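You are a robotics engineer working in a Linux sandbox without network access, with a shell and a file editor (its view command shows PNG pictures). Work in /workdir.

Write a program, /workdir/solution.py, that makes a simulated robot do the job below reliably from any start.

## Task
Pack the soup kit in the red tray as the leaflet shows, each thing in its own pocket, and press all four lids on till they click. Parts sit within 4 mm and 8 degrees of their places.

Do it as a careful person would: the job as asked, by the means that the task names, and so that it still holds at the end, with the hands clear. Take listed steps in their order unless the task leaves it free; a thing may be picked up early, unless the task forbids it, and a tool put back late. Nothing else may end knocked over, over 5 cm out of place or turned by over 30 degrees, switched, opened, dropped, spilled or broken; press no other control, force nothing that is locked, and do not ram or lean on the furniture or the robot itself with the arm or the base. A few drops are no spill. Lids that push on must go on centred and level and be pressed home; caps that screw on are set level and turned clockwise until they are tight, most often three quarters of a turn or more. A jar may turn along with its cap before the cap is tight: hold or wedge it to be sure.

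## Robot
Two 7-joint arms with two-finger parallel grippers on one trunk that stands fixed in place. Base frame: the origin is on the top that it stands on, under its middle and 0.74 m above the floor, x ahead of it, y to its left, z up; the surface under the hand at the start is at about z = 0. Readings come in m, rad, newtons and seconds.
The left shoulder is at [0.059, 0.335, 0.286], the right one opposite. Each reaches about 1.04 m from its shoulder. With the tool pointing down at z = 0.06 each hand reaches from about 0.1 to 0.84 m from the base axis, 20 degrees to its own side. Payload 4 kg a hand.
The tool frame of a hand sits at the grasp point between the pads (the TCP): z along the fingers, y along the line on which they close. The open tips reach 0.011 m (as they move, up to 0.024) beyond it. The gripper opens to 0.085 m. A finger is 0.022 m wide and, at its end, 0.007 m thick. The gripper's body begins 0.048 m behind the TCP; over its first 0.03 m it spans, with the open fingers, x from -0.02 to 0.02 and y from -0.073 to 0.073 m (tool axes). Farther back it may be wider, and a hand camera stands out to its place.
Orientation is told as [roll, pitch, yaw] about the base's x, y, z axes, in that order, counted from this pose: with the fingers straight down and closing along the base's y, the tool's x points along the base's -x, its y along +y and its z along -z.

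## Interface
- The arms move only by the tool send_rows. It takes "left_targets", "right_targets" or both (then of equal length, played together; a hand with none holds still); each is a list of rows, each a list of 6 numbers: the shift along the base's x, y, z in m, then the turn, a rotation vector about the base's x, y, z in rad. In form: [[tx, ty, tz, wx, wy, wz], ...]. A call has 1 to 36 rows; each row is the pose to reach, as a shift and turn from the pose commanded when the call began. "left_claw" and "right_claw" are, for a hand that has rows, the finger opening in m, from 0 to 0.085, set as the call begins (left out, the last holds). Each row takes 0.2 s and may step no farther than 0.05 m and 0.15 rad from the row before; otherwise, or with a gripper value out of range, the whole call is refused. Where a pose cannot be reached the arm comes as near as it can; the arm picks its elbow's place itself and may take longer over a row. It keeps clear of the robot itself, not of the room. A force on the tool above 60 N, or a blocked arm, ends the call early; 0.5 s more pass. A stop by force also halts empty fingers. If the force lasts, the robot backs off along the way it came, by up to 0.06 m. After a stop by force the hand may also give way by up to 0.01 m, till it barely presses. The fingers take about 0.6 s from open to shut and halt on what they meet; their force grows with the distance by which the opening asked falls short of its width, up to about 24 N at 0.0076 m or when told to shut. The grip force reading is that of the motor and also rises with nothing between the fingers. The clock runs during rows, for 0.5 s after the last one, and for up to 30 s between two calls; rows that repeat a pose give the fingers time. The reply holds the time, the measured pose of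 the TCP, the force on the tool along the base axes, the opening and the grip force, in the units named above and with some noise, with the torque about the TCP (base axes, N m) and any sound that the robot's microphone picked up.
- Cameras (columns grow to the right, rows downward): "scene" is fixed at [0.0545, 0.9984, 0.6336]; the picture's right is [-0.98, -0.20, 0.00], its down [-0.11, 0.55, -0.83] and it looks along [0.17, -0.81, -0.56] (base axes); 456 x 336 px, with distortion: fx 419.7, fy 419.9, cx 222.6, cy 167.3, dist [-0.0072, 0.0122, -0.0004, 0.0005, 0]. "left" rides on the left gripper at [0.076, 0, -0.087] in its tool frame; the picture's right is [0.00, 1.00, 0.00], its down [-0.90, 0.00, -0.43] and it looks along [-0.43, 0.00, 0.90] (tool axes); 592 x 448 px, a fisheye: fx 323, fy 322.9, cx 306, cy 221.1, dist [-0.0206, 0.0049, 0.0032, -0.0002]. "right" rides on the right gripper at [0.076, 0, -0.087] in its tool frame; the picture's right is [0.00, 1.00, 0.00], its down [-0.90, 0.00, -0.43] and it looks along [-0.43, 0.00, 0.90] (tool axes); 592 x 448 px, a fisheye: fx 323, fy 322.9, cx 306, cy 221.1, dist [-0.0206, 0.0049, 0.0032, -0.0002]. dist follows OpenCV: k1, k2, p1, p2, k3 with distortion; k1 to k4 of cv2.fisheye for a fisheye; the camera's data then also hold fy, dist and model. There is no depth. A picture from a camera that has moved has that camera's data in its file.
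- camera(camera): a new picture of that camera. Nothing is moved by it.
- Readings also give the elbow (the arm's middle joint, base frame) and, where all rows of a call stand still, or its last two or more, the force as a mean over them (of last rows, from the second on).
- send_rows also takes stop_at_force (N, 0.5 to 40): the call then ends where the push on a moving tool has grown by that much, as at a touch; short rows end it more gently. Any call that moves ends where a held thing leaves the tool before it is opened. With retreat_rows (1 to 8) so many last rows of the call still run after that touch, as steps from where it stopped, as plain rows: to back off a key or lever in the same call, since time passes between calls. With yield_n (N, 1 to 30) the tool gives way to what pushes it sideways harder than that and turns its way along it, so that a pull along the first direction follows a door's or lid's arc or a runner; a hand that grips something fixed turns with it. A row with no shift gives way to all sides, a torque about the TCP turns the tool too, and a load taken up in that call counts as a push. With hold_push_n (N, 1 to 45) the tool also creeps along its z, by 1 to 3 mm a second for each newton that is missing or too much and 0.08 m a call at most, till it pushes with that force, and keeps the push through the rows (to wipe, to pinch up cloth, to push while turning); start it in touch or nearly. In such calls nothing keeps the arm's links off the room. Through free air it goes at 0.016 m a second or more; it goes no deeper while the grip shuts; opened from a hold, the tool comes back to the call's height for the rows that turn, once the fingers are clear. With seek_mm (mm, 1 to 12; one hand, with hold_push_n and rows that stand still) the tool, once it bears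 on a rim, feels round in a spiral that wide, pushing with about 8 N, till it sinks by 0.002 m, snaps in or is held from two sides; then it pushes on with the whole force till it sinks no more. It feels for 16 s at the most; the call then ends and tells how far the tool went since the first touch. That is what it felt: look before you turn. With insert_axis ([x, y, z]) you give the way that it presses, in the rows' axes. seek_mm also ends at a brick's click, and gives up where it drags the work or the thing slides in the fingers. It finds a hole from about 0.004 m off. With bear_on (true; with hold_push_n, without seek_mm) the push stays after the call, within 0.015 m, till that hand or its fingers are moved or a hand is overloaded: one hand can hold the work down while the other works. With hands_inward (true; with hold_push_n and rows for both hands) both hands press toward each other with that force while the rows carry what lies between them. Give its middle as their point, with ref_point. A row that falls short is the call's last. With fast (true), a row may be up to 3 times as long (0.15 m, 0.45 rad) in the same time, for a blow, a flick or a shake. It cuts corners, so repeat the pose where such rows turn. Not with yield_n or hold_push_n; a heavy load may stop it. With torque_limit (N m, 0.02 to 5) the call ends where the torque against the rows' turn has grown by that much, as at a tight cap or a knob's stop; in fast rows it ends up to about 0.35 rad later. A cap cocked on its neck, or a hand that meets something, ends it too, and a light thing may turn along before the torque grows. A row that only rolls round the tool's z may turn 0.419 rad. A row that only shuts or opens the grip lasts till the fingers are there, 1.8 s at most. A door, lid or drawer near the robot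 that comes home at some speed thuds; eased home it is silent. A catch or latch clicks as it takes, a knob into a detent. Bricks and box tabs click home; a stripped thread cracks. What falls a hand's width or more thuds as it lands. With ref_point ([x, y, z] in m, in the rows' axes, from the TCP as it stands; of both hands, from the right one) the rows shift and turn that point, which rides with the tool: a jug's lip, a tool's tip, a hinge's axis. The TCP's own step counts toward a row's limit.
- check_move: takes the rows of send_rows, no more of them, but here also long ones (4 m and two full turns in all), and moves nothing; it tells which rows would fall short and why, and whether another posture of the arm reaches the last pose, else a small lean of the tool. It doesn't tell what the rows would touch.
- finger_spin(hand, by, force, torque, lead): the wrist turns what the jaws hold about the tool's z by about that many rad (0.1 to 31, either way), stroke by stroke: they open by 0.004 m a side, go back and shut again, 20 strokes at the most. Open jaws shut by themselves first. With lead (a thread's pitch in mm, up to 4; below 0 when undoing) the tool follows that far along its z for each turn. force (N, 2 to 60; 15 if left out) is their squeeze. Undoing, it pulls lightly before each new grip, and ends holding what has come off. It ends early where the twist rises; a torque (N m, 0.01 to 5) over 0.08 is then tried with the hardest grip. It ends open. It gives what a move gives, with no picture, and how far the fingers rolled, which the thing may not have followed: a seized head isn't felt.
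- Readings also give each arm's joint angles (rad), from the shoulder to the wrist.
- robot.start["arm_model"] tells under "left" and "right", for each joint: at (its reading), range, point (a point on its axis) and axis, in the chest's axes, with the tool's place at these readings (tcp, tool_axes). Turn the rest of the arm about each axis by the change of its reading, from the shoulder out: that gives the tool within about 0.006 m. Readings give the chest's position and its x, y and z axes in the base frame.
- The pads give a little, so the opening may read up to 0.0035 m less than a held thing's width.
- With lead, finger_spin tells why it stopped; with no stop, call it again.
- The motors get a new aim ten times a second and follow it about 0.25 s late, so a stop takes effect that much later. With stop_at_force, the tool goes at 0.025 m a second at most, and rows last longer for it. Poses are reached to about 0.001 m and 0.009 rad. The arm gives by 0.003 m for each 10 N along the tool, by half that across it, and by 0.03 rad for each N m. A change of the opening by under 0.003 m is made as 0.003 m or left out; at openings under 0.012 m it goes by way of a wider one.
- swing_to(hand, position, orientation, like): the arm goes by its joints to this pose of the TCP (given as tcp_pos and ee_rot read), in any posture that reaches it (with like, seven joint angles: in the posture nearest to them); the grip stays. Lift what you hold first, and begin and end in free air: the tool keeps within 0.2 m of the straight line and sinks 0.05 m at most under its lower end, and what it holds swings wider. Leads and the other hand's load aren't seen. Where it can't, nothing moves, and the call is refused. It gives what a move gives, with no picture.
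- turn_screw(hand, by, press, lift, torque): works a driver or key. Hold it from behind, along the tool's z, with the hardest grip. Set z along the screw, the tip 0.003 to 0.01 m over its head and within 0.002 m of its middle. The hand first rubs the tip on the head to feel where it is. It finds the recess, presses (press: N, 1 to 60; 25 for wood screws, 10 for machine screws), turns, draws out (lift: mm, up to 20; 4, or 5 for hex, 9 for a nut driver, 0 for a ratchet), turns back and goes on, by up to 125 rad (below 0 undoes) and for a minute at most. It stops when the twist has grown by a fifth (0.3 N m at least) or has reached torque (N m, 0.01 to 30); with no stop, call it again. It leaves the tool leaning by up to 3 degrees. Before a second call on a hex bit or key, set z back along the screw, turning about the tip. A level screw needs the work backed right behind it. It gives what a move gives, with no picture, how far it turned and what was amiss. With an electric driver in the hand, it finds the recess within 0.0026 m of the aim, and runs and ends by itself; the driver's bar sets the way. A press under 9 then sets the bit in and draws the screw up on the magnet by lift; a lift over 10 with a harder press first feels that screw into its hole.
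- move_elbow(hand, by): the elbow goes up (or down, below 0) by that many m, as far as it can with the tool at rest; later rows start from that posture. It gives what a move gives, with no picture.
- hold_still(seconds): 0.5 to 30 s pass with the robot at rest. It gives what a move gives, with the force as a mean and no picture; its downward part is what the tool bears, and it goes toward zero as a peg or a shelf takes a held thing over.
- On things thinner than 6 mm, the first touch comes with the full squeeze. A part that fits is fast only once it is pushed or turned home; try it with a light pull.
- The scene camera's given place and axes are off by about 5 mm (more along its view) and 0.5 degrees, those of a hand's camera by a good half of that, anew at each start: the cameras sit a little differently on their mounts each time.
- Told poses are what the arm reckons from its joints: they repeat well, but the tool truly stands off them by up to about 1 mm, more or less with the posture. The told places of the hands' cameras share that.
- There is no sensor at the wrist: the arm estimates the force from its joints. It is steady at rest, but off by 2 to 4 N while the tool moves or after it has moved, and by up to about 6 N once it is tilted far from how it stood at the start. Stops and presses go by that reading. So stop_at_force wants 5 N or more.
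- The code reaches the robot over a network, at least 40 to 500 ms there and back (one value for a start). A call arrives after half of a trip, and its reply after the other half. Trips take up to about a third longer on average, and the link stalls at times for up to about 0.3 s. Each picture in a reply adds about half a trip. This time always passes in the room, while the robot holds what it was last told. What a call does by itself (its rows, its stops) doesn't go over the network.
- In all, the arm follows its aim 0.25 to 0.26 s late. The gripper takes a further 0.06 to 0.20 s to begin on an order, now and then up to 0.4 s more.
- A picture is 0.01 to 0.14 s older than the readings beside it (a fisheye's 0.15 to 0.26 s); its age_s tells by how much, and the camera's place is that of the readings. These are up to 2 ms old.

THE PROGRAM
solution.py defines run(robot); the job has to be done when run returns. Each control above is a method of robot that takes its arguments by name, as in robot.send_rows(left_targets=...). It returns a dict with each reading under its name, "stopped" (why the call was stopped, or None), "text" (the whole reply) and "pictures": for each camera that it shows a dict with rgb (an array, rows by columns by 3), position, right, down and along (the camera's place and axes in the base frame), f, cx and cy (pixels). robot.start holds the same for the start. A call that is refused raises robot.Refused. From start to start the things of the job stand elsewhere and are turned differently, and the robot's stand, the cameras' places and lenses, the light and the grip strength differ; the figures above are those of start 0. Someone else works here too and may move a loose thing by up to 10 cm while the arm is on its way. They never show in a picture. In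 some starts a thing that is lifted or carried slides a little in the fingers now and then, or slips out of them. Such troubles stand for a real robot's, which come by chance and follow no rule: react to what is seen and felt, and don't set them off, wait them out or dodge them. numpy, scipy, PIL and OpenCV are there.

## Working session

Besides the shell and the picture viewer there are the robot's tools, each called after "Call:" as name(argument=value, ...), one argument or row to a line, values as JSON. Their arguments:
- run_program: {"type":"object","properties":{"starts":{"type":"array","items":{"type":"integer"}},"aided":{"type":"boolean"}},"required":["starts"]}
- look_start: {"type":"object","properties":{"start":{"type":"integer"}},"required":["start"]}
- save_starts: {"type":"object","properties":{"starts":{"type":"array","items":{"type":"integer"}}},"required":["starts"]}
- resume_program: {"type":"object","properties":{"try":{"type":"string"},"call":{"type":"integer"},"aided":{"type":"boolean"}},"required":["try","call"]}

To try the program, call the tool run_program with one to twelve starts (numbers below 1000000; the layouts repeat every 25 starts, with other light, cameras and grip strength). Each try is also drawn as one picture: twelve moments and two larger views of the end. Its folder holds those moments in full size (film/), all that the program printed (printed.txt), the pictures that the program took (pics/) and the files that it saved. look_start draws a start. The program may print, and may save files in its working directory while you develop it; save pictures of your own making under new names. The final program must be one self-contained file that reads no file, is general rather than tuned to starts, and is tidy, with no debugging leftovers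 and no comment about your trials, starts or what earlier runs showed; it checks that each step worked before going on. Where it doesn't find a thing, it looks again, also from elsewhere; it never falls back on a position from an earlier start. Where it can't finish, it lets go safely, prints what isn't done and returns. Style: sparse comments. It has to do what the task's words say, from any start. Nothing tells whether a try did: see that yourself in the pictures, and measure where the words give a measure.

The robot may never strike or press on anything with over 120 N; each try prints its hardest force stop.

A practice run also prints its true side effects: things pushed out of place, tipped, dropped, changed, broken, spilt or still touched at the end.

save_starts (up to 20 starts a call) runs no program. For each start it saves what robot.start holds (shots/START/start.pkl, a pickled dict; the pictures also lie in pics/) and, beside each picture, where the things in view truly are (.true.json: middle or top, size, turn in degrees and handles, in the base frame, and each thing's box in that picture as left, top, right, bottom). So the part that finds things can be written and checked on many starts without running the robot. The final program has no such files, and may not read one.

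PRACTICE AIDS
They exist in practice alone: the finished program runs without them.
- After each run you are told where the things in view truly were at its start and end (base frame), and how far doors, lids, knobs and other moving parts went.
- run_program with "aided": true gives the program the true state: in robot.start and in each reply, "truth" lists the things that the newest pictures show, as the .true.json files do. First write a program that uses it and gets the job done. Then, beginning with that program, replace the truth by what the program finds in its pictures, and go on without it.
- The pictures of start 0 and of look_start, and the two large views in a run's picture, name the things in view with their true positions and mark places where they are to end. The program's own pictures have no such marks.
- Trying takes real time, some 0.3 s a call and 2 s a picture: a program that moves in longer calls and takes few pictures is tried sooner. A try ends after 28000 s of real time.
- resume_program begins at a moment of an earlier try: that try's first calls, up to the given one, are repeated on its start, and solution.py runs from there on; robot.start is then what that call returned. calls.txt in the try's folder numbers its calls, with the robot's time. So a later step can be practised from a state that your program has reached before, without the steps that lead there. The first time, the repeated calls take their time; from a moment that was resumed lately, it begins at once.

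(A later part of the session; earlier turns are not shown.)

```bash
cd /workdir; cat src/e_plan.py; cat src/c_things.py
```

```text
# ---------------------------------------------------------------- planning

CARRY = 0.062
SPINS = np.arange(24) * PI / 12


@dataclass(eq=False)
class Grasp:
    """How a thing is held: its middle in the tool frame, and the tool's axes in its own frame."""
    hand: Hand
    kind: Kind
    offset: np.ndarray
    axes: np.ndarray

    def tool(self, pos, frame):
        axes = frame @ self.axes
        return pos - axes @ self.offset, axes

    def points(self):
        """Corners of the held thing in the tool frame."""
        if self.kind is HANDLE:
            return self.offset + (box_points(-COVER_HALF, COVER_HALF, 0.06) - 0.016 * UP) @ self.axes
        return self.offset + self.kind.corners @ self.axes


def angle_between(a, b):
    return np.arccos(np.clip((np.einsum("...ij,...ij", a, b) - 1) / 2, -1, 1))


def slant(axes):
    return np.arccos(np.clip(-axes[..., 2, 2], -1, 1))


def held_width(kind):
    return kind.width - 0.0025 * kind.soft


def spread(kind, tight):
    return kind.width + (0.012 if not tight or kind is HANDLE else 0.004 if kind.form == "round" and not kind.soft else 0.003)


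def alike(thing):
    """All the frames of a thing that can't be told from its own."""
    kind = thing.kind
    if kind.form != "box":
        return yawed(np.arctan2(thing.axes[1, 2], thing.axes[0, 2]) * (thing.tilt > 0.01)) @ pitched(thing.tilt) @ yawed(SPINS)
    frames = thing.axes @ yawed(SPINS[::12 if kind is HANDLE else 6])
    return np.vstack([frames, frames @ pitched(PI)]) if kind is TOFU else frames


def pose_cost(world, hand, pos, axes, finger_points, without=None):
    """Zero for an easy pose, more as the joints or the room get tight, infinite if it can't be taken."""
    tips = pos + finger_points @ axes.T
    if world.height_of(tips) < 0.001:
        return np.inf
    slack = hand.slack(pos, axes)
    gap = world.room_round(tips, without)
    inside = world.in_tray(tips[tips[:, 2].argmin()]) > 0
    if slack < 0.04 or gap < (0.0003 if inside else -0.003):
        return np.inf
    body = pos + BODY @ axes.T
    room = min(world.height_of(body), world.room_round(body), world.to_fixtures(np.vstack([tips[::3], body])).min())
    if room < 0.004:
        return np.inf
    wanted = 0.003 if inside else 0.006
    return 6 * max(0.2 - slack, 0) + 800 * max(wanted - gap, 0) + 1500 * max(0.001 - gap, 0) + 150 * max(0.025 - room, 0)


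def cheapest(options, rate, bound=np.inf):
    """The (cost, option) with the least sum of its own first entry and its rating, or (inf, None)."""
    best = np.inf, None
    for option in sorted(options, key=lambda option: option[0]):
        if option[0] >= min(best[0], bound):
            break
        cost = option[0] + rate(*option[1:])
        if cost < min(best[0], bound):
            best = cost, option[1:]
    return best


def seat_options(world, index):
    """(cost, middle, frame) of the ways to hold a thing as it is let go in its pocket."""
    seat = world.seats[index]
    kind = seat.kind
    if kind.form == "ball":
        inward = unit(np.sign(np.r_[world.tray[:2] - seat.pos[:2], 0]))
        # Where the fingers find no room beside it, a ball is let go just over its pocket.
        return [(600 * shift + 200 * rise, seat.pos + shift * inward + rise * UP, frame)
                for rise in (0, 0.026) for shift in (0, 0.001, 0.002) for frame in yawed(SPINS)]
    frames = [frame for frame in alike(seat) if frame[2, 2] > 0]
    options = [(0, seat.pos, frame) for frame in frames]
    if kind is TOFU:  # rolled away from a wall, the outer finger clears it
        for roll in (0.24, -0.24, 0.32, -0.32):
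            for frame in frames @ turn([roll, 0, 0]):
                rise = kind.half[0] * np.sin(abs(roll))
                options.append((4 * abs(roll), seat.pos + kind.half[2] * (frame[:, 2] - UP) + rise * UP, frame))
    return options


def spare_options(world, hands, thing):
    """Ways to set a thing down on the mat: upright, or else on its side if that is as far as one grasp can turn it."""
    kind, spots = thing.kind, thing.kind in FOOTED and viewing_spots(world, hands, thing) or world.free_spots(thing)
    tilts = [0] + [sign * tilt for tilt in kind.rests if tilt < thing.tilt + 0.4 for sign in (1, -1)]
    return [(0.5 * rank + 12 * abs(tilt), np.r_[spot[:2], world.rest(kind, spot, frame)], frame)
            for rank, spot in enumerate(spots) for tilt in tilts for frame in yawed(SPINS) @ pitched(tilt)]


def plan_put(world, grasp, options, like, without=None, bound=np.inf):
    """(cost, (TCP, axes)) of the best way to let go, lifted as far as the fingertips need."""
    kind = grasp.kind
    points = fingers(held_width(kind), spread(kind, True))
    lowest = 0.0 if kind in SEAT_HEIGHT else 0.001
    poses = []
    for cost, middle, frame in options:
        pos, axes = grasp.tool(middle, frame)
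        floor = POCKET_TOP if world.in_tray(middle) > 0 else MAT_TOP
        lift = max(lowest, floor + 0.0012 - pos[2] - np.min(points @ axes[2]))
        if lift < 0.006:
            cost += 200 * (lift - lowest) + 3 * slant(axes) ** 2 + 0.25 * angle_between(axes, like)
            poses.append((cost, pos + lift * UP, axes))
    return cheapest(poses, lambda pos, axes: pose_cost(world, grasp.hand, pos, axes, points, without), bound)


def plan_transfer(world, hands, thing, options, pitches, failed):
    """(cost, grasp, TCP and axes for the pick) of the best way to take a thing to one of the options."""
    kind, frames = thing.kind, alike(thing)
    points = fingers(held_width(kind), spread(kind, world.in_tray(thing.pos) > 0))
    styles = [(2 * rank + 0.7 * k + 0.04 * side ** 2 * (1 + 2 * kind.soft) + 0.001 * abs(pitch), hand, depth, side, pitch)
              for rank, hand in zip((0, 0.25), hands) for k, depth in enumerate(kind.depths)
              for side in (0, 3, -3, 6, -6) for pitch in pitches]
    best = np.inf, None, None
    for prior, hand, depth, side, pitch in sorted(styles, key=lambda style: style[0]):
        offset = np.array([side / 1000, 0, tip_reach(held_width(kind)) - depth / 1000])
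        grasp = Grasp(hand, kind, offset, tool_axes(0, np.radians(pitch)))
        places, turns = grasp.tool(thing.pos, frames)
        costs = prior + 5 * slant(turns) ** 2 + 3 * abs(turns[:, 2, 1]) + 0.25 * angle_between(turns, hand.axes)
        costs += sum(1.5 * (angle_between(turns, axes) < 0.4) for who, axes in failed if who is hand)
        picks = [pick for pick in zip(costs, places, turns) if slant(pick[2]) < 0.96]
        cost, pick = cheapest(picks, lambda pos, axes: pose_cost(world, hand, pos, axes, points, thing), best[0])
        if pick:
            cost += plan_put(world, grasp, options, pick[1], thing, best[0] - cost)[0]
            if cost < best[0]:
                best = cost, grasp, pick
    return best


def plan_look(world, hand, target, toward, like, load):
    """A pose whose camera sees the target from near the given direction, with the tool turned like the given one."""
    points = np.vstack([fingers(float(hand.opening)), load])
    yaws = yawed(heading(like @ DOWN_TOOL) + SPINS)
    options = []
    for pitch in (0,) if len(load) else (0, 0.3, -0.3, 0.6, -0.6):
        for axes in yaws @ tool_axes(0, pitch):
            bottom = np.min(np.vstack([points, BODY]) @ axes[2]) - CAMERA_AT @ axes[2]
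            for off in (0, 0.2, 0.42):
                back = axes @ [np.sin(off), 0, -np.cos(off)]
                for more in (0, 0.05):
                    distance = max(0.17, (CARRY - bottom - target[2]) / back[2]) + more
                    cost = 6 * length(back - toward) + abs(pitch) + 0.8 * angle_between(axes, like) + 20 * more
                    options.append((cost, target + distance * back - axes @ CAMERA_AT, axes))
    pose = cheapest(options, lambda pos, axes: pose_cost(world, hand, pos, axes, points))[1]
    if pose is None:
        raise Trouble("no place to look from")
    return pose


def plan_orbit(world, hand, ball, pos):
    """Poses in the wrist's order that show a ball at pos from all round; none unless it lies free on the mat there."""
    poses = [(pos + axes @ [0.028, 0, -0.005], axes) for axes in tool_axes(SPINS)]
    poses = [pose for pose in poses if pose_cost(world, hand, *pose, fingers(0.085), ball) < 4]
    free = len(poses) >= 21 and (world.ground(pos + ring(8) * 0.025) == MAT_TOP).all()
    return sorted(poses, key=lambda pose: hand.posture(*pose)[6]) if free else []


def viewing_spots(world, hands, ball):
    return [spot for spot in world.free_spots(ball) if any(plan_orbit(world, hand, ball, spot) for hand in hands)]


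def plan_route(world, hand, pos, axes, load):
    """Poses that lead up, across and down: straight, or turning in the free lane down the table's middle."""
    points = np.vstack([fingers(float(hand.opening))[::4], load])

    def ways_out(pos, axes):
        top = np.r_[pos[:2], max(pos[2], CARRY - np.min(np.vstack([points, BODY]) @ axes[2]))]
        lane = np.r_[np.clip(pos[0], 0.33, 0.40), top[1:]]
        home = np.r_[lane[0], hand.side * max(hand.side * pos[1], -0.18), top[2]]
        return [[(p, axes) for p in way] for way in ([top], [top, lane], [top, home])]

    def rate(route):
        legs = [hand.way(a, b, 0.04, 0.3) for a, b in zip(route, route[1:])]
        costs = [min(pose_cost(world, hand, *pose, points), 50) for leg in legs for pose in zip(*leg)]
        return max(costs[:-1], default=0)

    routes = [out + back[::-1] for out in ways_out(hand.pos, hand.axes) for back in ways_out(pos, axes)]
    options = [(0.1 * len(route) + 2 * length(np.diff([p for p, _ in route], axis=0)).sum(), route) for route in routes]
    return cheapest(options, rate)[1][0] + [(pos, axes)]
# ---------------------------------------------------------------- the things


@dataclass(eq=False)
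class Kind:
    """Half sizes, the inset of rounded edges and the depths past the middle that the fingertips may reach are in mm.

    Colours are tones of the top's middle and of the rest. The profile lists width and height from the top down, as
    shares of the half sizes. Stretch is how much longer than wide a ball is; rests are the tilts at which a thing lies
    when it doesn't stand on its foot.
    """
    name: str
    form: str
    half: tuple
    middle: tuple = None
    skin: tuple = None
    depths: tuple = (5, 3.5, 2)
    profile: tuple = ((1, 1), (1, -1))
    soft: bool = False
    inset: float = 0.0
    stretch: float = 0.0

    def __post_init__(self):
        self.half = np.array(self.half) / 1000
        self.width = 2 * self.half[1]
        corners = np.array([[1, 1, 0], [-1, 1, 0], [-1, -1, 0], [1, -1, 0]]) if self.form == "box" else ring(28)
        levels = [(corners * width + UP * height) * self.half for width, height in self.profile]
        top, foot = levels[0], levels[-1]
        onward = np.roll(top, -1, 0) - top
        up = np.tile(UP, (len(top), 1))
        faces = [up] + [unit(np.cross(a - b, -onward)) for a, b in zip(levels, levels[1:])] + [-up]
        count = 1 if self.form != "box" else 7 if self.width < 0.1 else 30
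        lines = [(level, np.roll(level, -1, 0) - level, a, b, count) for level, a, b in zip(levels, faces, faces[1:])]
        lines += [(b, a - b, side, np.roll(side, 1, 0), int(length(a - b)[0] / 0.006))
                  for a, b, side in zip(levels, levels[1:], faces[1:])]
        edges = [(start + run * (k + 0.5) / count, unit(run), a, b)
                 for start, run, a, b, count in lines for k in range(count)]
        self.points, self.tangents, self.face_a, self.face_b = map(np.vstack, zip(*edges))
        self.corners = np.vstack(levels)
        self.rests = np.radians([44, 76, 108, 143]) if self.form == "ball" else np.arccos(-faces[1][:1, 2])
        self.visible = self.points * (1 - self.inset / 1000 / self.half)
        rim = top * [0.95, 0.95, 1] if self.form == "round" else top * [0.7, 0.7, 1]
        sides = np.vstack([(top + levels[1] + onward) / 2, rim]), np.vstack([faces[1], up])
        patches = [(top * [0.45, 0.45, 0.9], up, self.middle), (*sides, self.skin), (foot * [0.5, 0.5, 1], -up, self.skin)]
        self.patches = [patch for patch in patches if patch[2]]


def pot(name, filling, wall):
    return Kind(name, "round", (20.5, 20.5, 13), filling, wall, depths=(3, 0, -3), profile=((1, 1), (0.85, -1)))


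CREAM, FRIED = (5.25, 0.04, 0.1), (5.07, 0.26, 0.66)
BLACK_BALL = Kind("black ball", "ball", (14, 14, 13), (4.5, 0.01, 0.04))
WHITE_BALL = Kind("white ball", "ball", (14.2, 14.2, 13), CREAM)
LIME = Kind("lime", "ball", (13.3, 13.3, 13), (4.62, -0.32, 0.52))
EGG = Kind("egg", "ball", (11.6, 11.6, 11.5), (4.59, 0.28, 0.37), stretch=0.04)
TOFU = Kind("tofu", "box", (15, 15, 12), FRIED, FRIED, depths=(2, -1, -4), soft=True, inset=1.1)
DUMPLING = Kind("dumpling", "round", (15, 15, 14), (5.15, 0.12, 0.2), (5.0, 0.09, 0.54), depths=(5, 2, -1),
                profile=((1, 0.9), (0.95, -0.67), (0.69, -1)), soft=True)
WHITE_POT = pot("white pot", (4.64, 0.79, 0.58), (5.15, 0.03, 0.03))
YELLOW_POT = pot("yellow pot", (4.62, 0.34, 0.57), (4.88, 0.13, 0.6))
BLUE_POT = pot("blue pot", CREAM, (4.87, -0.22, -0.3))
POT_LID = Kind("pot lid", "round", (23, 23, 4.5), depths=(2.8, 1.5, 0, -2.5, -5))
HANDLE = Kind("tray lid", "box", (35, 11, 10.5), (5.3, 0, 0), depths=(6.5,), inset=1.1)
LEAFLET = Kind("leaflet", "box", (150, 210, 1))
MAT = Kind("mat", "box", (158, 358.5, 0.1))
FOOTED = LIME, EGG  # smooth balls with a flat foot; the lumpy soup balls have no way up


@dataclass(eq=False)
class Thing:
    kind: Kind
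    pos: np.ndarray
    axes: np.ndarray
    score: float = 0.0

    @property
    def tilt(self):
        return np.arccos(np.clip(self.axes[2, 2], -1, 1))


def outline(kind, pos, axes, eye):
    """Edge points, tangents and weights of a thing at many poses, as seen from the eye."""
    if kind.form == "ball":
        ray = unit(pos - eye)[:, None]
        a = unit(np.cross(ray, [0.6, 0.8, 0.0]))
        b = np.cross(ray, a)
        c, s = ring(40).T[:2, :, None]
        return pos[:, None] + kind.half[0] * (a * c + b * s), b * c - a * s, np.ones((len(pos), 40))
    to_eye = (eye - pos)[:, None] @ axes - kind.points
    a, b = (dot(to_eye, face) > 0 for face in (kind.face_a, kind.face_b))
    crease = dot(kind.face_a, kind.face_b) < 0.45
    weight = (a != b) + 0.6 * ((a == b) & crease & (a | (kind is POT_LID)))
    turned = axes.transpose(0, 2, 1)
    return pos[:, None] + kind.visible @ turned, kind.tangents @ turned, weight


def edge_match(kind, pos, axes, views):
    """How well the pictures' edges follow the outline, from 0 to 1, for many poses."""
    total, count = np.zeros(len(pos)), 1e-6
    for view in views:
        points, tangents, weight = outline(kind, pos, axes, view.pos)
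        used = weight > 0
        uv, normal = view.across(points[used], tangents[used])
        du, dv = (sample(slope, uv) * SLOPE_UNIT for slope in view.slope)
        across = length(du * normal[:, :1] + dv * normal[:, 1:])
        along = length(dv * normal[:, :1] - du * normal[:, 1:])
        strength = np.zeros(weight.shape)
        strength[used] = (across - along) / (across + (0.015 if kind in (POT_LID, WHITE_BALL) else 0.03))
        weight[used] *= view.sees(points[used], uv)
        total, count = total + (strength * weight).sum(1), count + weight.sum(1)
    return total / np.maximum(count, 15 * len(views))


def fit(thing, views, spread, frame=np.eye(3), rest=None, rounds=9):
    """Searches round the thing's pose; spread is in mm and degrees along the frame's axes."""
    random = np.random.default_rng(0)
    sigma = np.array(spread) * np.repeat([0.001, PI / 180], 3)
    mean, cov = np.zeros(6), np.diag(sigma ** 2)

    def poses(x):
        pos, axes = thing.pos + x[:, :3] @ frame.T, turn(x[:, 3:] @ frame.T) @ thing.axes
        if rest:
            pos[:, 2] = rest(thing.kind, pos, axes) + x[:, 2]
        return pos, axes

    for _ in range(rounds):
        x = random.multivariate_normal(mean, cov, 24 * np.count_nonzero(sigma) + 8)
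        x[0] = mean
        score = edge_match(thing.kind, *poses(x), views) - 0.002 * ((x / (sigma + 1e-6)) ** 2).sum(1)
        best = x[np.argsort(-score)[:len(x) // 8]]
        mean, cov = best.mean(0), 0.25 * cov + 0.9 * np.cov(best.T)
    pos, axes = poses(mean[None])
    return Thing(thing.kind, pos[0], axes[0], edge_match(thing.kind, pos, axes, views)[0])


def colour_miss(thing, views, over=np.max):
    """How far the colours seen are from the kind's own, from 0 to 1. Faces that look sideways may lie in the shade."""
    kind, misses = thing.kind, []
    for points, normals, colour in kind.patches:
        normals, squares = normals @ thing.axes.T, []
        for view in views:
            if kind.form == "ball":
                at, facing, shade = thing.pos + ring(8) * kind.half * 0.55, True, 0.0
            else:
                at, facing = thing.pos + points @ thing.axes.T, normals @ unit(view.pos - thing.pos) > 0.35
                shade = np.minimum(1 - normals[:, 2:], 1)
            rgb, free = view.colours(at)
            miss = (tones(rgb) - colour) / ([0.45, 0.13, 0.16] + shade * np.array([0.6, 0.02, 0.06]))
            squares += list(dot(miss, miss)[free & facing])
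        if len(squares) > 3:
            misses.append(1 - 6 / (np.median(squares) + 6))
    return over(misses) if misses else 0.3 * bool(kind.patches)


CIRCLE = ring(72) + UP
FOOT = np.radians(25)
RIPPLE = 0.00025


def fit_circle(radii, clear):
    """Shift and radius of the circle that follows most of the clear radii, and how badly it does."""
    weight = clear * np.ones(radii.shape)
    for _ in range(6):
        normal = np.einsum("...i,ia,ib->...ab", weight + 1e-6, CIRCLE, CIRCLE)
        circle = np.linalg.solve(normal, (weight * radii @ CIRCLE)[..., None])[..., 0]
        misses = 1 + ((radii - circle @ CIRCLE.T) / RIPPLE) ** 2
        weight = clear / misses
    return circle, np.log(misses) @ clear


def ball_outline(ball, view):
    """Directions all round a ball's outline, its radius in each, and which of them are clear of glare."""
    ray = unit(ball.pos - view.pos)
    plane = np.array([unit(np.cross(ray, UP)), unit(np.cross(ray, np.cross(ray, UP)))])
    pos, out, steps = ball.pos, CIRCLE[:, :2] @ plane, ball.kind.half[0] + np.arange(-30, 26) / 10000
    for _ in range(3):
        rgb = view.colours(pos + steps[:, None] * out[:, None])[0]
        rgb = (np.roll(rgb, 1, 0) + 2 * rgb + np.roll(rgb, -1, 0)) / 4
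        change = length((rgb[:, 6:] - rgb[:, :-6]) @ OPPONENTS * [0.25, 1, 1])
        near = abs(np.arange(change.shape[1]) - change.argmax(1)[:, None]) < 10
        weight = near * np.maximum(change - 0.6 * change.max(1, keepdims=True), 1e-9)
        radii = weight @ steps[3:-3] / weight.sum(1)
        white = rgb.min(2)
        clear = ~maximum_filter(white[:, 10:35].max(1) > 1.3 * np.percentile(white[:, -1], 75), 11, mode="wrap")
        pos = pos + fit_circle(radii, clear)[0][:2] @ plane
    return out, radii, clear


def stance(ball, views):
    """The axes of a ball, from the notch that its flat foot leaves in the outlines unless it stands on it."""
    kind, radius = ball.kind, ball.kind.half[0]
    frames = np.vstack([[np.eye(3)]] + [yawed(np.arange(72) * PI / 36) @ pitched(tilt) for tilt in kind.rests])
    feet, costs = -frames[:, :, 2], 0
    for view in views:
        out, radii, clear = ball_outline(ball, view)
        back, along = view.pos - ball.pos, feet @ out.T
        facing = np.arcsin(feet @ unit(back))[:, None]
        off = np.minimum(abs(facing - radius / length(back)), FOOT - 1e-3)
        share = np.arccos(np.clip(along / np.cos(facing), -1, 1)) / np.arccos(np.cos(FOOT) / np.cos(off))
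        notch = (1 - np.cos(FOOT - off)) * np.maximum(1 - share ** 2, 0)
        costs = costs + fit_circle(radii - radius * (kind.stretch * along ** 2 - notch), clear)[1]
    return frames[costs.argmin() if costs.min() < costs[0] - 10 else 0]
```

```bash
cd /workdir; cat src/d_world.py; cat tmp/dbg.py; cat tmp/mk.py; cat tmp/rr.sh
```

```text
# ---------------------------------------------------------------- the table

POCKETS = [(WHITE_POT, 48, 74), (YELLOW_POT, 48, 16), (BLUE_POT, 48, -42),
           (POT_LID, 48, 74), (POT_LID, 48, 16), (POT_LID, 48, -42),
           (WHITE_BALL, -60, 84), (WHITE_BALL, -60, 42), (WHITE_BALL, -60, 0),
           (BLACK_BALL, -18, 84), (BLACK_BALL, -18, 42), (BLACK_BALL, -18, 0),
           (TOFU, -58, -84), (TOFU, -58, -42), (DUMPLING, -12, -84), (DUMPLING, -12, -42),
           (LIME, 31, -86), (EGG, 65, -86), (HANDLE, 0, 0)]
SEAT_HEIGHT = {POT_LID: 0.024, HANDLE: 0.052}
COVER_HALF = np.array([0.112, 0.087, 0.0055])
POSTS = [(0.06, 0.33), (0.06, -0.33), (0.0, 0.0)]
BACK_WALL = 0.70


def block(points, centre, axes, half, rounded=False):
    """Signed distance to a box, or to a cylinder round the box's z."""
    q = abs((points - centre) @ axes) - half
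    if rounded:
        q = np.stack([np.hypot(q[..., 0] + half[0], q[..., 1] + half[1]) - half[0], q[..., 2]], -1)
    return length(np.maximum(q, 0)) + np.minimum(q.max(-1), 0)


def distance_to(thing, points):
    if thing.kind.form == "ball":
        return length(points - thing.pos) - thing.kind.half[0]
    return block(points, thing.pos, thing.axes, thing.kind.half, thing.kind.form == "round")


def find_mat(views):
    """Middle, heading and half size of the green mat."""
    rgb, seen = AREA.mosaic(views, MAT_TOP)
    _, red, yellow = np.moveaxis(tones(rgb), -1, 0)
    green = AREA.at(MAT_TOP)[opened(closed(seen & (red < -0.12) & (yellow > -0.2), 3), 19) > 0][::7]
    if len(green) < 500:
        raise Trouble("the mat is not in sight")
    frames = yawed(np.radians(np.arange(-90, 90, 0.5)))
    low, high = np.percentile(green @ frames, [0.2, 99.8], axis=1)
    k = abs((high - low) / 2 - MAT.half).sum(1).argmin()
    mat = fit(Thing(MAT, frames[k] @ (low[k] + high[k]) / 2, frames[k]), views[::2], (3, 3, 0, 0, 0, 0.5))
    return mat.pos[:2], heading(mat.axes), MAT.half[:2]


class World:
    """What is known of the table: mat, tray, leaflet, cloth, the loose things and the packed ones."""

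    def __init__(self, views, tray, packed):
        self.loose, self.strays, self.packed = [], [], packed
        self.set_tray(tray)
        self.mat = find_mat(views)
        self.leaflet = self.find_leaflet(views)

        rgb, seen = AREA.mosaic(views, 0.03)
        points = AREA.at(0.0)
        heap = seen & (tones(rgb)[..., 1] > 0.3) & (self.in_tray(points) < -0.03) & (self.to_leaflet(points) > 0.03)
        heap = opened(closed(heap, 5), 25) | closed(heap, 5) & cv2.dilate(opened(heap, 25), np.ones((21, 21)))
        self.cloth = (distance_transform_edt(1 - heap) - distance_transform_edt(heap)).astype(np.float32) * AREA.step

    def set_tray(self, pose):
        self.tray = pose
        self.seats = [Thing(kind, placed(np.array([x / 1000, y / 1000, FLOOR + SEAT_HEIGHT.get(kind, kind.half[2])]), pose),
                            yawed(pose[2] + PI / 2)) for kind, x, y in POCKETS]

    def find_leaflet(self, views):
        middle, yaw, half = self.mat
        lean = pitched(-PI / 3)
        x, y, turned = (a.ravel() for a in np.meshgrid(np.arange(0, 0.035, 0.003), np.arange(-0.1, 0.1, 0.002),
                                                       yaw + np.array([-0.04, -0.02, 0, 0.02, 0.04])))
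        axes = yawed(turned) @ lean
        pos = placed(np.c_[half[0] + x, y, 0 * x], [*middle, yaw]) + axes[:, :, 0] * LEAFLET.half[0] + UP * 0.003
        best = np.concatenate([edge_match(LEAFLET, pos[k:k + 300], axes[k:k + 300], views[::2]) for k in range(0, len(pos), 300)]).argmax()
        return Thing(LEAFLET, pos[best], axes[best])

    def to_leaflet(self, points):
        depth = 0.08
        sheet = self.leaflet
        return block(points, sheet.pos - depth * sheet.axes[:, 2], sheet.axes, LEAFLET.half + [0, 0.002, depth])

    def to_fixtures(self, points):
        cloth = map_coordinates(self.cloth, np.moveaxis(points[..., :2] - AREA.lo, -1, 0) / AREA.step, order=1, mode="nearest")
        z = points[..., 2]
        posts = [length(points[..., :2] - xy) - 0.05 for xy in POSTS]
        return np.min([self.to_leaflet(points), np.maximum(cloth + 0.25 * (z - 0.03), z - 0.13), BACK_WALL - points[..., 0], *posts], 0)

    def in_tray(self, points):
        return depth_in(points, self.tray[:2], self.tray[2], TRAY_HALF)

    def ground(self, points, margin=0.0, floor=FLOOR):
        z = np.where(self.in_tray(points) > 0, floor, MAT_TOP * (depth_in(points, *self.mat) > -margin))
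        for handle in self.of(HANDLE):
            on_top = depth_in(points, handle.pos[:2], heading(handle.axes), COVER_HALF[:2]) > -margin
            z = np.where(on_top, handle.pos[2] - HANDLE.half[2], z)
        return z

    def rest(self, kind, pos, axes):
        """Heights at which things at these places and turns lie on the ground."""
        if kind.form == "ball":
            return self.ground(pos, 0.005) + kind.half[2]
        if kind is HANDLE:
            return MAT_TOP + 2 * COVER_HALF[2] + kind.half[2]
        points = kind.points @ np.swapaxes(axes, -1, -2)
        return (self.ground(pos[..., None, :] + points, -0.001) - points[..., 2]).max(-1)

    def of(self, kind):
        return [thing for thing in self.loose if thing.kind is kind]

    def covered(self):
        return any(self.in_tray(handle.pos) > -0.085 and handle.pos[2] > 0.04 for handle in self.of(HANDLE))

    def things(self):
        return self.loose + self.strays + [self.seats[index] for index in self.packed]

    def height_of(self, points):
        return np.min(points[:, 2] - self.ground(points, 0.003, POCKET_TOP))

    def room_round(self, points, without=None):
        """Least distance of points from the tray's walls and from the things."""
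        low = points[points[:, 2] < 0.085]
        if not len(low):
            return 0.03
        middle = low[low[:, 2].argmin()]
        depth = self.in_tray(low)
        wall = np.maximum(depth - WALL if self.in_tray(middle) > 0 else -depth, low[:, 2] - RIM)
        near = [thing for thing in self.things() if thing is not without and length(thing.pos - middle) < 0.14]
        return min([wall.min()] + [distance_to(thing, low).min() for thing in near])

    def free_spots(self, near):
        """A few clear places on the mat, the handiest first."""
        points = AREA.at(MAT_TOP + 0.01)[::5, ::5].reshape(-1, 3)
        gaps = [depth_in(points, *self.mat) + 0.01, -self.in_tray(points), self.to_fixtures(points) - 0.04]
        gaps += [distance_to(thing, points) for thing in self.loose if thing is not near]
        gaps += [0.01 - depth_in(points, handle.pos[:2], heading(handle.axes), COVER_HALF[:2]) for handle in self.of(HANDLE)]
        reach = np.array([length(points[:, :2] - SHOULDER[:2] * [1, side]) for side in (1, -1)])
        cost = (length(points - near.pos) + length(points[:, :2] - self.tray[:2]) + abs(points[:, 0] - 0.36)
                - 25 * np.minimum(np.min(gaps, 0), 0.07) + (abs(reach - 0.5).min(0) > 0.14))
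        spots = []
        for _ in range(3):
            spots.append(points[cost.argmin()])
            cost[length(points - spots[-1]) < 0.05] = np.inf
        return spots

    def best_views(self, views, pos, count=4):
        """The nearest and steepest views with a clear sight of a place."""
        def worth(view):
            sight = np.linspace(pos, view.pos, 24)[3:]
            in_view = view.colours(pos + ring(8) * 0.024)[1].mean() - 0.7
            return in_view * unit(view.pos - pos)[2] ** 2 / length(view.pos - pos) * (self.to_fixtures(sight).min() > 0.01)

        return [view for view in sorted(views, key=worth, reverse=True)[:count] if worth(view) > 0]

    def spots(self, views, grid, height, shapes):
        """Places where the views show one of the level outlines at this height, the clearest first."""
        points = grid.at(cv2.blur(self.ground(grid.at(0.0)), (7, 7)) + height)
        total, weight = 0j, 0.1
        for view in views:
            rgb, free = view.colours(points)
            dx, dy = np.gradient(tones(rgb), axis=(0, 1))
            doubled = dot(dx + 1j * dy, dx + 1j * dy)
            w = cv2.erode(free.astype(np.float32), None) * steepness(view, points)
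            total, weight = total + w * doubled / (abs(doubled) + 0.02 ** 2), weight + w
        scores = []
        for kind, yaw in shapes:
            patch = Grid((-0.04, -0.04), (0.041, 0.041), grid.step).at(0.0)
            distance = block(patch, 0, yawed(yaw), kind.half + UP, kind.form != "box")
            dx, dy = np.gradient(distance)
            kernel = np.exp(-(distance / 0.002) ** 2 + 2j * np.arctan2(dy, dx))
            scores.append(sum(cv2.filter2D(part(total / weight), -1, part(kernel) / abs(kernel).sum())
                              for part in (np.real, np.imag)))
        score = np.max(scores, 0)
        peaks = (score == maximum_filter(score, 15)) & (score > 0.36) & (self.to_fixtures(points) > 0.005)
        order = np.argsort(-score[peaks])
        return points[peaks][order], np.argmax(scores, 0)[peaks][order]

    def find_handle(self, views, grid):
        shapes = [(HANDLE, yaw) for yaw in np.arange(-8, 8) * PI / 16]
        guesses = [self.judge(Thing(HANDLE, spot, yawed(shapes[k][1])), self.best_views(views, spot), (3, 3, 0, 0, 0, 4))
                   for spot, k in zip(*self.spots(views, grid, 0.03, shapes))
                   if self.in_tray(spot) < -0.04 and self.best_views(views, spot)]
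        return [handle for handle in sorted(guesses, key=by_score)[-1:] if handle.score > 0.3]

    def judge(self, thing, views, spread, resting=True, doubt=0.0):
        thing = fit(thing, views, spread, rest=resting and self.rest)
        thing.score -= 0.6 * colour_miss(thing, views) + doubt
        return thing

    def lumps(self, views):
        """Places in and at the tray that look unlike tray and mat from all sides."""
        grid = Grid(self.tray[:2] - 0.16, self.tray[:2] + 0.16, 0.004)
        points = np.stack([grid.at(z) for z in np.arange(0.018, 0.08, 0.004)], 2)
        depth, votes = self.in_tray(points), 0
        for view in views:
            rgb, free = view.colours(points)
            red = tones(rgb)[..., 1]
            votes = votes + free * steepness(view, points) ** 0.3 * (((red < 0.42) & ((red > -0.21) | (depth > 0.01))) - 0.8)
        odd = (votes > 0) & (abs(depth + 0.003) > 0.005) & (points[..., 2] > self.ground(points) + 0.004)
        for thing in self.things():
            odd[odd] = distance_to(thing, points[odd]) > 0.005
        places = []
        for zone in (odd & (depth > 0), odd & (abs(depth) < 0.025)):
            cover = cv2.GaussianBlur(cv2.filter2D(np.float32(np.minimum(zone.sum(2), 3)), -1, disc(13) / 400), (0, 0), 1)
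            for xy in grid.xy[(cover == maximum_filter(cover, 9)) & (cover > 0.08)]:
                places.append(points[zone & (length(points[..., :2] - xy) < 0.028)].mean(0) - 0.005 * UP)
        return [place for place in places if self.to_fixtures(place[None]) > 0.02]

    def rummage(self, kind, spot, views):
        """The best pose near a spot for a thing that may be perched or lean in any way."""
        random, count = np.random.default_rng(0), 8000
        lean, spin = 6 * (kind.form != "ball"), 6 * (kind is TOFU)
        pos = spot + random.normal(0, [0.004, 0.004, 0.007], (count, 3))
        axes = turn(random.normal(0, lean, (count, 3)) * random.choice([0.01, 0.05, 0.25], (count, 1)))
        axes = axes @ yawed(random.uniform(0, PI, count))
        if kind in (POT_LID, TOFU):
            axes[axes[:, 2, 2] < 0] @= pitched(PI)
        score = np.concatenate([edge_match(kind, *batch, views) for batch in zip(np.split(pos, 8), np.split(axes, 8))])
        guesses = [self.judge(Thing(kind, pos[k], axes[k]), views, (2, 2, 3, lean, lean, spin), False, 0.04)
                   for k in np.argsort(-score)[:6]]
        best = max(guesses, key=by_score)
        guesses += [self.judge(best, views, (1, 1, 2, lean, lean, spin), False, 0.04),
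                    self.judge(replace(best, axes=yawed(heading(best.axes))), views, (2, 2, 3, 0, 0, spin), False, 0.02)]
        best = max(guesses, key=by_score)
        best.score -= 0.2 * (kind is POT_LID and best.score < 0.56)  # with any pose allowed, much looks a little like a lid
        return best

    def identify(self, kind, spot, views, thorough=True):
        """The best pose of this kind of thing on the ground near a spot: flat, leaning on an edge, or on its side."""
        def posed(axes):
            return Thing(kind, np.r_[spot[:2], self.rest(kind, spot, axes)], axes)

        topples = thorough and bool(kind.skin)
        rough = [colour_miss(posed(axes), views, np.min) for axes in [np.eye(3), pitched(PI)][:1 + topples]]
        if min(rough) > 0.5 or self.in_tray(spot) > 0:
            return Thing(kind, spot, np.eye(3), -1)
        spin = 12 * (kind.form == "box")
        starts = yawed(np.arange(4) * PI / 8) if spin else [np.eye(3)]
        best = max((self.judge(posed(axes), views, (3, 3, 0, 0, 0, spin)) for axes in starts), key=by_score)
        if kind.form == "ball":
            return best
        rim = ring(24) * (length(kind.corners[0, :2]) + 0.004)
        heights = self.ground(best.pos + rim)
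        others = []
        if np.ptp(heights) > 0.005:
            lean = turn(0.4 * unit(np.cross((heights - heights.mean()) @ rim, UP)))
            others += [self.judge(posed(lean @ axes), views, (3, 3, 2.5, 7, 7, spin)) for axes in starts]
            others.append(self.judge(best, views, (2, 2, 6, 0, 0, 0)))
        if topples and best.score < 0.5:
            others += [self.judge(posed(yawed(a) @ pitched(kind.rests[0])), views, (3, 3, 0, 0, 0, 15)) for a in np.arange(8) * PI / 4]
            others.append(self.judge(posed(pitched(PI) @ best.axes), views, (3, 3, 0, 0, 0, spin)))
        return max([best] + [replace(thing, score=thing.score - 0.02 - 0.08 * (thing.tilt > 3)) for thing in others], key=by_score)

    def detect(self, views, grid, kinds, lumps=(), misses=()):
        """The things that the views show in the grid, at most as many as are listed in kinds."""
        spots = []
        for spot in np.vstack([self.spots(views, grid, height, [(kind, 0) for kind in pair])[0]
                               for height, pair in ((0.024, (DUMPLING, BLUE_POT)), (0.011, (LIME, POT_LID)))]):
            if all(length(spot[:2] - other[:2]) > 0.006 for other, _ in spots):
                spots.append((spot, self.best_views(views, spot)))
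        lumps = [(spot, self.best_views(views, spot)) for spot in lumps]
        found, kinds = [], list(kinds)

        def free(pos, gap=0.007):
            return all(distance_to(thing, pos) > gap for thing in found + self.things())

        # A filling can pass for a white ball and any round thing for a lid, so these come last.
        first = [kind for kind in dict.fromkeys(kinds) if kind not in (WHITE_BALL, POT_LID)]
        for group, thorough in product((first, [WHITE_BALL], [POT_LID]), (False, True)):
            group = [kind for kind in group if kind in kinds]
            guesses = [self.identify(kind, spot, near, thorough) for spot, near in spots if near and free(spot) for kind in group]
            guesses += [self.rummage(kind, spot, near) for spot, near in lumps if near and thorough for kind in group]
            for thing in guesses:
                thing.score -= 0.1 * min(2, sum(miss.kind is thing.kind and length(miss.pos - thing.pos) < 0.02 for miss in misses))
            for thing in sorted(guesses, key=by_score, reverse=True):
                if thing.kind in kinds and thing.score > (0.25 if thorough else 0.5) and free(thing.pos, min(thing.kind.half) / 2):
                    kinds.remove(thing.kind)
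                    found.append(thing)
        return found

    def note_strays(self, view, pos):
        """Looks round a place for things that someone has put there since the survey."""
        self.strays = []
        kinds = [thing.kind for thing in self.loose if thing.kind not in SEAT_HEIGHT]
        found = self.detect([view], Grid(pos[:2] - 0.08, pos[:2] + 0.08, 0.002), kinds)
        self.strays = [thing for thing in found if thing.score > 0.4]


def by_score(thing):
    return thing.score
# ---- dev logging
import time as _time, traceback as _tb, pickle as _pk
_L = open("log.txt", "w")
_S = {"t": 0, "n": 0, "truth": {}, "depth": 0}
np.set_printoptions(precision=1, suppress=True, linewidth=200)
def _log(*a):
    print("%4d %6.1f" % (_S["n"], _S["t"]), " " * _S["depth"], *a, file=_L, flush=True)
def _fmt(x):
    if isinstance(x, Thing): return "<%s %s tilt %.0f yaw %.0f s%.2f>" % (x.kind.name, x.pos * 1000, np.degrees(x.tilt), np.degrees(heading(x.axes)), x.score)
    if isinstance(x, Grasp): return "<%s off %s pitch %.0f>" % (x.hand.name, x.offset * 1000, np.degrees(slant(x.axes)))
    if isinstance(x, Hand): return x.name
    if isinstance(x, View): return "view"
    if isinstance(x, np.ndarray) and x.shape == (3, 3): return "ax(yaw %.0f slant %.0f)" % (np.degrees(heading(x @ DOWN_TOOL)), np.degrees(slant(x)))
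    if isinstance(x, np.ndarray): return str(x * 1000) if x.size < 8 else "arr"
    if isinstance(x, (list, tuple)): return "[" + ", ".join(map(_fmt, x[:4])) + ("..." if len(x) > 4 else "") + "]"
    if isinstance(x, float): return "%.4f" % x
    return str(x)
def _wrap(owner, name, after=None):
    f = owner[name] if isinstance(owner, dict) else getattr(owner, name)
    def g(*a, **k):
        args = a if isinstance(owner, dict) else a[1:]
        if not after: _log(name, *map(_fmt, args))
        _S["depth"] += 1; c = _time.process_time()
        try: r = f(*a, **k)
        finally: _S["depth"] -= 1
        if after: _log(name, after(r, *a), "cpu %.1f" % (_time.process_time() - c) if _time.process_time() - c > 2 else "")
        return r
    owner.__setitem__(name, g) if isinstance(owner, dict) else setattr(owner, name, g)
def _state(h): return "at %s %s F %s open %.1f/%.1fN" % (h.pos * 1000, _fmt(h.axes), h.force, h.opening * 1000, h.pinch)
for _n in "survey transfer pick set_aside put_in press_on let_go inspect inspect_all recover use turn_over drag".split():
    _wrap(Packer, _n)
for _n in "plan bring".split():
    _wrap(Packer, _n, lambda r, *a: _fmt(r))
_wrap(Packer, "check_stance", lambda r, s, t: "%s %s az %.0f" % (r, _fmt(t), np.degrees(np.arctan2(t.axes[1, 2], t.axes[0, 2]))) + _tilt(t))
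def _tilt(t):
    o = [o for o in _S.get("all") or [] if length(np.array(o["centre"]) - t.pos) < 0.01]
    return " TRUE TILT %s" % o[0]["tilt"] if o else ""
_stance0 = stance
def stance(ball, views):
    _log("BALL", ball.kind.name, ball.pos.round(5).tolist(), "views", len(views))
    return _stance0(ball, views)
_wrap(Packer, "locate", lambda r, s, t, *a: _fmt(t) + _true(t))
_wrap(Packer, "check_pocket", lambda r, s, *a: _fmt(r) + _tilt(r))
_wrap(Packer, "track_tray", lambda r, s, *a: "%.1f %.1f %.2f" % (s.world.tray[0] * 1000, s.world.tray[1] * 1000, np.degrees(s.world.tray[2])))
_wrap(Hand, "lower", lambda r, s, p, *a: "%s to %s %s" % (r, p * 1000, _state(s)))
_wrap(Hand, "grip", lambda r, s, o: "%.1f -> %s" % (o * 1000, _state(s)))
_wrap(Hand, "settle", lambda r, s, p, *a: "err %s" % ((s.pos - p) * 1000))
_route0 = plan_route
def plan_route(world, hand, pos, axes, load):
    r = _route0(world, hand, pos, axes, load)
    pts = np.vstack([fingers(float(hand.opening))[::4], load])
    c = [pose_cost(world, hand, *p, pts) for a, b in zip(r, r[1:-1]) for p in zip(*hand.way(a, b, 0.04, 0.3))]
    if max(c[:-1], default=0) > 8: _log("ROUTE cost", np.round(c, 1), _state(hand), "to", pos * 1000, _fmt(axes))
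    return r
_fit0 = fit
def fit(thing, views, *a, **k):
    r = _fit0(thing, views, *a, **k)
    import sys
    who = sys._getframe(1).f_code.co_name
    if who not in ("judge", "find_mat") and sys._getframe(2).f_code.co_name != "check_stance": _log("fit in", who, _fmt(r), "moved", (r.pos - thing.pos) * 1000, "colour %.2f" % colour_miss(r, views), _true(r))
    return r
def _true(t):
    T = [(length(np.array(p) - t.pos), n, p) for n, p in _S["truth"].values()]
    if not T: return ""
    d, n, p = min(T)
    return " | true %s %s" % (n, (np.array(p) - t.pos) * 1000) if d < 0.03 else ""
_detect0 = World.detect
def _detect(self, *a):
    r = _detect0(self, *a)
    if a[1] is not AREA:
        if r: _log("  strays", *map(_fmt, r))
        return r
    _log("  found", len(self.loose + r), "of", len(a[2]) + 1, " ".join("%s(%d,%d,%d)%s%.2f" % ("".join(w[:2] for w in t.kind.name.split()), *t.pos * 1000, "t%d " % np.degrees(t.tilt) if t.tilt > .05 else "", t.score) for t in self.loose + r))
    import pickle
    pickle.dump(dict(tray=self.tray, mat=self.mat, cloth=self.cloth, packed=self.packed, leaf=(self.leaflet.pos, self.leaflet.axes), loose=[(t.kind.name, t.pos, t.axes) for t in self.loose + r]), open("world%d.pkl" % _S["n"], "wb"))
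    return r
World.detect = _detect
class _Robot:
    def __init__(s, r): s.r = r; s.start = r.start; s.Refused = r.Refused
    def __getattr__(s, name):
        def call(**k):
            _S["n"] += 1
            try: rep = getattr(s.r, name)(**k)
            except s.Refused as e:
                _log("REFUSED", name, e); raise
            _S["t"] = rep.get("t", _S["t"])
            if rep.get("truth") and name == "camera":
                _S["all"] = [{k: o.get(k) for k in ("name", "centre", "yaw", "tilt")} for o in rep["truth"]]
                _S["truth"] = {i: (o["name"], o.get("centre")) for i, o in enumerate(rep["truth"]) if isinstance(o, dict) and (o.get("centre"))}
            g = _P[0].held if _P else None
            if g and rep.get("truth") and name == "send_rows":
                n_ = g.hand.name; ax = Rotation.from_euler("xyz", rep[n_ + "_ee_rot"]).as_matrix() @ DOWN_TOOL
                c = np.array(rep[n_ + "_tcp_pos"]) + ax @ g.offset
                o = min(rep["truth"], key=lambda o: length(np.array(o["centre"]) - c)); d = (np.array(o["centre"]) - c) @ ax * 1000
                if length(d) < 20 and length(d - _S.get("slide", 0 * d)) > 2: _log("SLIDE", o["name"], d, "tilt", o["tilt"]); _S["slide"] = d
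            if not g: _S.pop("slide", None)
            if rep.get("stopped") and "as much as was asked" not in rep["stopped"]: _log("STOPPED", rep["stopped"])
            if rep.get("heard"): _log("HEARD", rep["heard"])
            extra = [l for l in rep["text"].splitlines() if l.strip() and not l.startswith(("t:", "left_", "right_", "chest")) and "joints allow" not in l]
            if extra and name not in ("camera", "move_elbow"): print(_S["n"], name, extra, file=_X, flush=True)
            return rep
        return call
_X = open("texts.txt", "w")
import json as _json
_V = open("views.jsonl", "w")
_look0 = Hand.look
def _look(h, *a):
    v = _look0(h, *a)
    print(_json.dumps(dict(n=_S["n"], hand=h.name, pos=h.pos.tolist(), axes=h.axes.tolist(), opening=float(h.opening), gain=h.gain.tolist(), mount=h.mount.tolist(), truth=_S.get("all"),
          held=_P[0].held and [_P[0].held.kind.name, _P[0].held.offset.tolist(), _P[0].held.axes.tolist()])), file=_V, flush=True)
    g = _P[0].held
    if g and _S["truth"]:
        c = h.pos + h.axes @ g.offset
        d, n, p = min((length(np.array(p) - c), n, p) for n, p in _S["truth"].values())
        if d < 0.02: _log("held", n, "true offset in tool", (np.array(p) - c) @ h.axes * 1000, "open %.1f" % (h.opening * 1000))
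    return v
Hand.look = _look
_P = []
_init0 = Packer.__init__
def _init(s, r):
    _init0(s, r); _P.append(s)
    if "_resume" in globals(): _resume(s)
Packer.__init__ = _init
_print0 = print
_run0 = run
def run(robot):
    globals()["print"] = lambda *a, **k: _print0(*a, **k) if "file" in k else (_print0(_S["n"], *a), _log("PRINT", *a))
    try: _run0(_Robot(robot))
    except Exception:
        _log(_tb.format_exc()); _print0(_tb.format_exc()[-600:])
    _print0("calls", _S["n"], "t", _S["t"], "cpu %.0f" % _time.process_time())
# python3 tmp/mk.py [extra.py]  -> solution.py
import sys,glob
s=''.join(open(f).read()+'\n\n' for f in sorted(glob.glob('/workdir/src/[a-y]_*.py'))).rstrip()+'\n'
for f in sys.argv[1:]: s+='\n\n'+open(f).read()
open('/workdir/solution.py','w').write(s)
#!/bin/bash
# rr.sh NPACKED STOP_AFTER : build a resume harness
cat > /workdir/tmp/r8.py <<X
def _resume(p): p.packed.update(range($1))
_transfer0=Packer.transfer
def _transfer(self,index):
    if index>$2: print("reached", index); raise SystemExit
    _transfer0(self,index)
Packer.transfer=_transfer
X
cd /workdir; python3 tmp/mk.py tmp/dbg.py tmp/r8.py
```

```bash
cd /workdir; ls | tail -20; d=$(ls -d */064_start279 064_start279 2>/dev/null); echo $d; grep -n "SLIDE\|PRINT\|STOPPED" $d/log.txt | head -40
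```

```text
log.txt
pics
runs
shots
solution.py
src
start0
texts.txt
tmp
views.jsonl
runs/064_start279
78: 180  372.7      SLIDE blue seasoning pot [-0.5  0.4 -2. ] tilt 4
98: 196  408.4    STOPPED stopped in row 20 (left hand): the held thing left the tool; the commanded pose is now the measured one
99: 196  408.4  PRINT Trouble: stopped in row 20 (left hand): the held thing left the tool; the commanded pose is now the measured one
130: 295  633.5     SLIDE blue seasoning pot [-0.8 -0.4 12.8] tilt 13
133: 298  637.8  PRINT Trouble: the blue pot does not go into its pocket
155: 397  867.5  PRINT Trouble: the blue pot is out of reach
171: 484 1076.4  PRINT Trouble: the blue pot is out of reach
186: 573 1288.4  PRINT Trouble: the blue pot is out of reach
202: 662 1500.7  PRINT Trouble: the blue pot is out of reach
217: 752 1714.6  PRINT Trouble: the blue pot is out of reach
232: 841 1926.5  PRINT Trouble: the blue pot is out of reach
248: 928 2137.6  PRINT Trouble: the blue pot is out of reach
264:1016 2347.4  PRINT Trouble: the blue pot is out of reach
279:1105 2560.1  PRINT Trouble: the blue pot is out of reach
295:1194 2771.3  PRINT Trouble: the blue pot is out of reach
310:1283 2983.7  PRINT Trouble: the blue pot is out of reach
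312:1286 2991.3  PRINT Not done: blue pot, pot lid, pot lid, pot lid, white ball, white ball, white ball, black ball, black ball, black ball, tofu, tofu, dumpling, dumpling, lime, egg, tray lid
```

```bash
cd /workdir; cat tmp/gs.py; python3 tmp/gs.py 062 064 | head -60
```

```text
import glob,re,collections,sys
out=collections.defaultdict(list)
for f in sorted(set(sum((glob.glob('/workdir/runs/%s*/log.txt'%p) for p in sys.argv[1:]),[]))):
    L=open(f).read().splitlines()
    for i,l in enumerate(L):
        m=re.search(r'\d +pick <(dumpling|tofu|lime|egg|white ball|black ball) .*tilt (\d+)',l)
        if not m: continue
        g=[]
        for k in L[i+1:i+60]:
            if any(w in k for w in (' transfer ',' survey','put_in','set_aside','recover')): break
            mm=re.search(r' grip ([\d.]+) -> .*open ([\d.]+)/([\d.-]+)N',k)
            if mm: g.append((float(mm[2]),float(mm[3])))
        if len(g)>2: out[m[1]].append((g[2:],f.split('/')[3][4:]))
for k,v in out.items():
    print(k,len(v),collections.Counter(len(x[0]) for x in v))
    print('  final',' '.join('%.1f/%.1f'%g for g in sorted((x[0][-1] for x in v),key=lambda g:g[1])[::max(1,len(v)//14)]),'max',max(x[0][-1][1] for x in v))
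    print('  multi',[x[0] for x in v if len(x[0])>1][-8:])
white ball 52 Counter({2: 34, 1: 18})
  final 28.0/1.0 28.3/1.8 29.3/2.6 29.3/3.0 29.6/3.3 29.6/4.1 26.3/4.8 29.5/5.1 28.0/5.2 27.3/5.3 28.0/5.5 26.3/5.7 27.8/6.1 27.6/6.3 27.5/6.7 27.6/7.0 27.5/7.8 28.0/9.7 max 9.7
  multi [[(27.9, 0.2), (27.6, 8.3)], [(27.9, 1.4), (27.6, 6.9)], [(27.9, 0.1), (27.2, 6.7)], [(27.1, 0.4), (26.9, 5.6)], [(28.1, 0.1), (26.9, 3.9)], [(27.9, 0.3), (27.5, 7.0)], [(27.9, 1.2), (27.5, 7.8)], [(27.9, 0.5), (27.5, 7.4)]]
black ball 67 Counter({1: 42, 2: 25})
  final 28.3/1.6 28.5/2.1 27.6/2.2 28.4/2.4 29.6/2.6 28.5/2.8 28.8/3.1 28.8/3.3 28.3/3.5 28.3/3.9 26.6/4.8 26.9/5.2 26.9/5.5 27.2/5.6 28.1/6.0 27.5/6.5 27.9/6.8 max 8.4
  multi [[(27.2, 0.8), (26.9, 5.2)], [(28.0, 1.2), (28.0, 6.2)], [(27.5, 1.4), (27.2, 5.6)], [(27.2, 0.1), (26.9, 5.0)], [(26.8, 0.6), (26.4, 8.4)], [(27.6, 0.1), (26.4, 3.9)], [(28.3, 1.8), (27.9, 6.8)], [(27.5, 0.1), (26.4, 4.5)]]
tofu 30 Counter({1: 28, 2: 1, 3: 1})
  final 28.1/0.5 28.1/0.8 28.4/0.9 28.3/1.0 28.0/1.1 28.5/1.1 28.5/1.2 28.5/1.2 28.0/1.2 27.9/1.2 28.0/1.3 28.2/1.3 28.1/1.4 27.9/1.5 27.9/1.6 max 2.7
  multi [[(28.0, 1.1), (26.3, 2.7)], [(31.4, 0.0), (31.4, 0.0), (28.5, 1.1)]]
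dumpling 38 Counter({1: 17, 2: 16, 3: 5})
  final 28.4/0.3 27.6/0.6 27.7/0.6 27.7/0.7 27.7/0.8 23.2/0.9 25.5/1.0 28.1/1.1 25.2/1.2 28.0/1.2 25.2/1.3 26.4/1.6 22.1/1.6 26.0/1.8 26.0/2.1 25.7/2.3 26.4/2.6 22.1/2.9 24.9/3.6 max 3.8
  multi [[(27.7, 0.0), (24.9, 0.1), (22.1, 1.6)], [(28.0, 0.5), (26.0, 2.7)], [(28.0, 0.3), (26.0, 1.8)], [(28.2, 0.8), (25.9, 1.8)], [(27.9, 0.3), (25.6, 3.3)], [(27.6, 0.6), (25.7, 2.3)], [(27.9, 0.2), (26.0, 2.2)], [(27.9, 0.8), (26.0, 2.3)]]
lime 27 Counter({1: 16, 2: 11})
  final 26.2/1.6 26.4/1.8 27.2/1.8 27.2/1.8 26.9/1.9 27.4/2.3 26.3/2.3 27.2/2.3 26.4/2.4 27.2/2.5 27.4/2.6 27.2/2.6 27.2/2.9 26.8/2.9 26.8/3.0 26.9/3.4 26.4/4.9 26.3/5.3 25.9/5.4 25.7/5.5 25.9/5.7 25.9/5.8 26.0/5.8 25.9/5.9 25.9/6.0 26.0/6.0 25.9/6.4 max 6.4
  multi [[(26.3, 1.4), (25.9, 5.4)], [(26.4, 1.4), (26.0, 5.8)], [(26.3, 1.1), (25.9, 5.9)], [(26.3, 1.4), (25.9, 6.4)], [(26.8, 1.1), (26.4, 4.9)], [(26.4, 1.3), (26.0, 6.0)], [(26.9, 1.5), (26.3, 5.3)], [(26.4, 0.4), (25.7, 5.5)]]
egg 32 Counter({1: 17, 2: 15})
  final 23.1/1.2 23.5/1.9 24.1/2.0 23.6/2.0 24.0/2.1 23.7/2.3 23.7/2.5 24.0/3.4 23.4/3.7 23.7/5.5 23.2/6.3 23.1/6.9 23.2/7.0 23.1/7.2 23.2/7.5 22.8/7.8 max 8.2
  multi [[(23.2, 1.1), (23.2, 6.3)], [(23.2, 0.3), (23.2, 6.0)], [(23.2, 1.1), (23.2, 7.5)], [(23.2, 1.0), (23.2, 6.8)], [(23.2, 0.8), (23.2, 5.5)], [(23.7, 1.6), (23.7, 5.5)], [(23.2, 1.7), (23.2, 7.1)], [(23.2, 1.3), (23.2, 7.0)]]
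```

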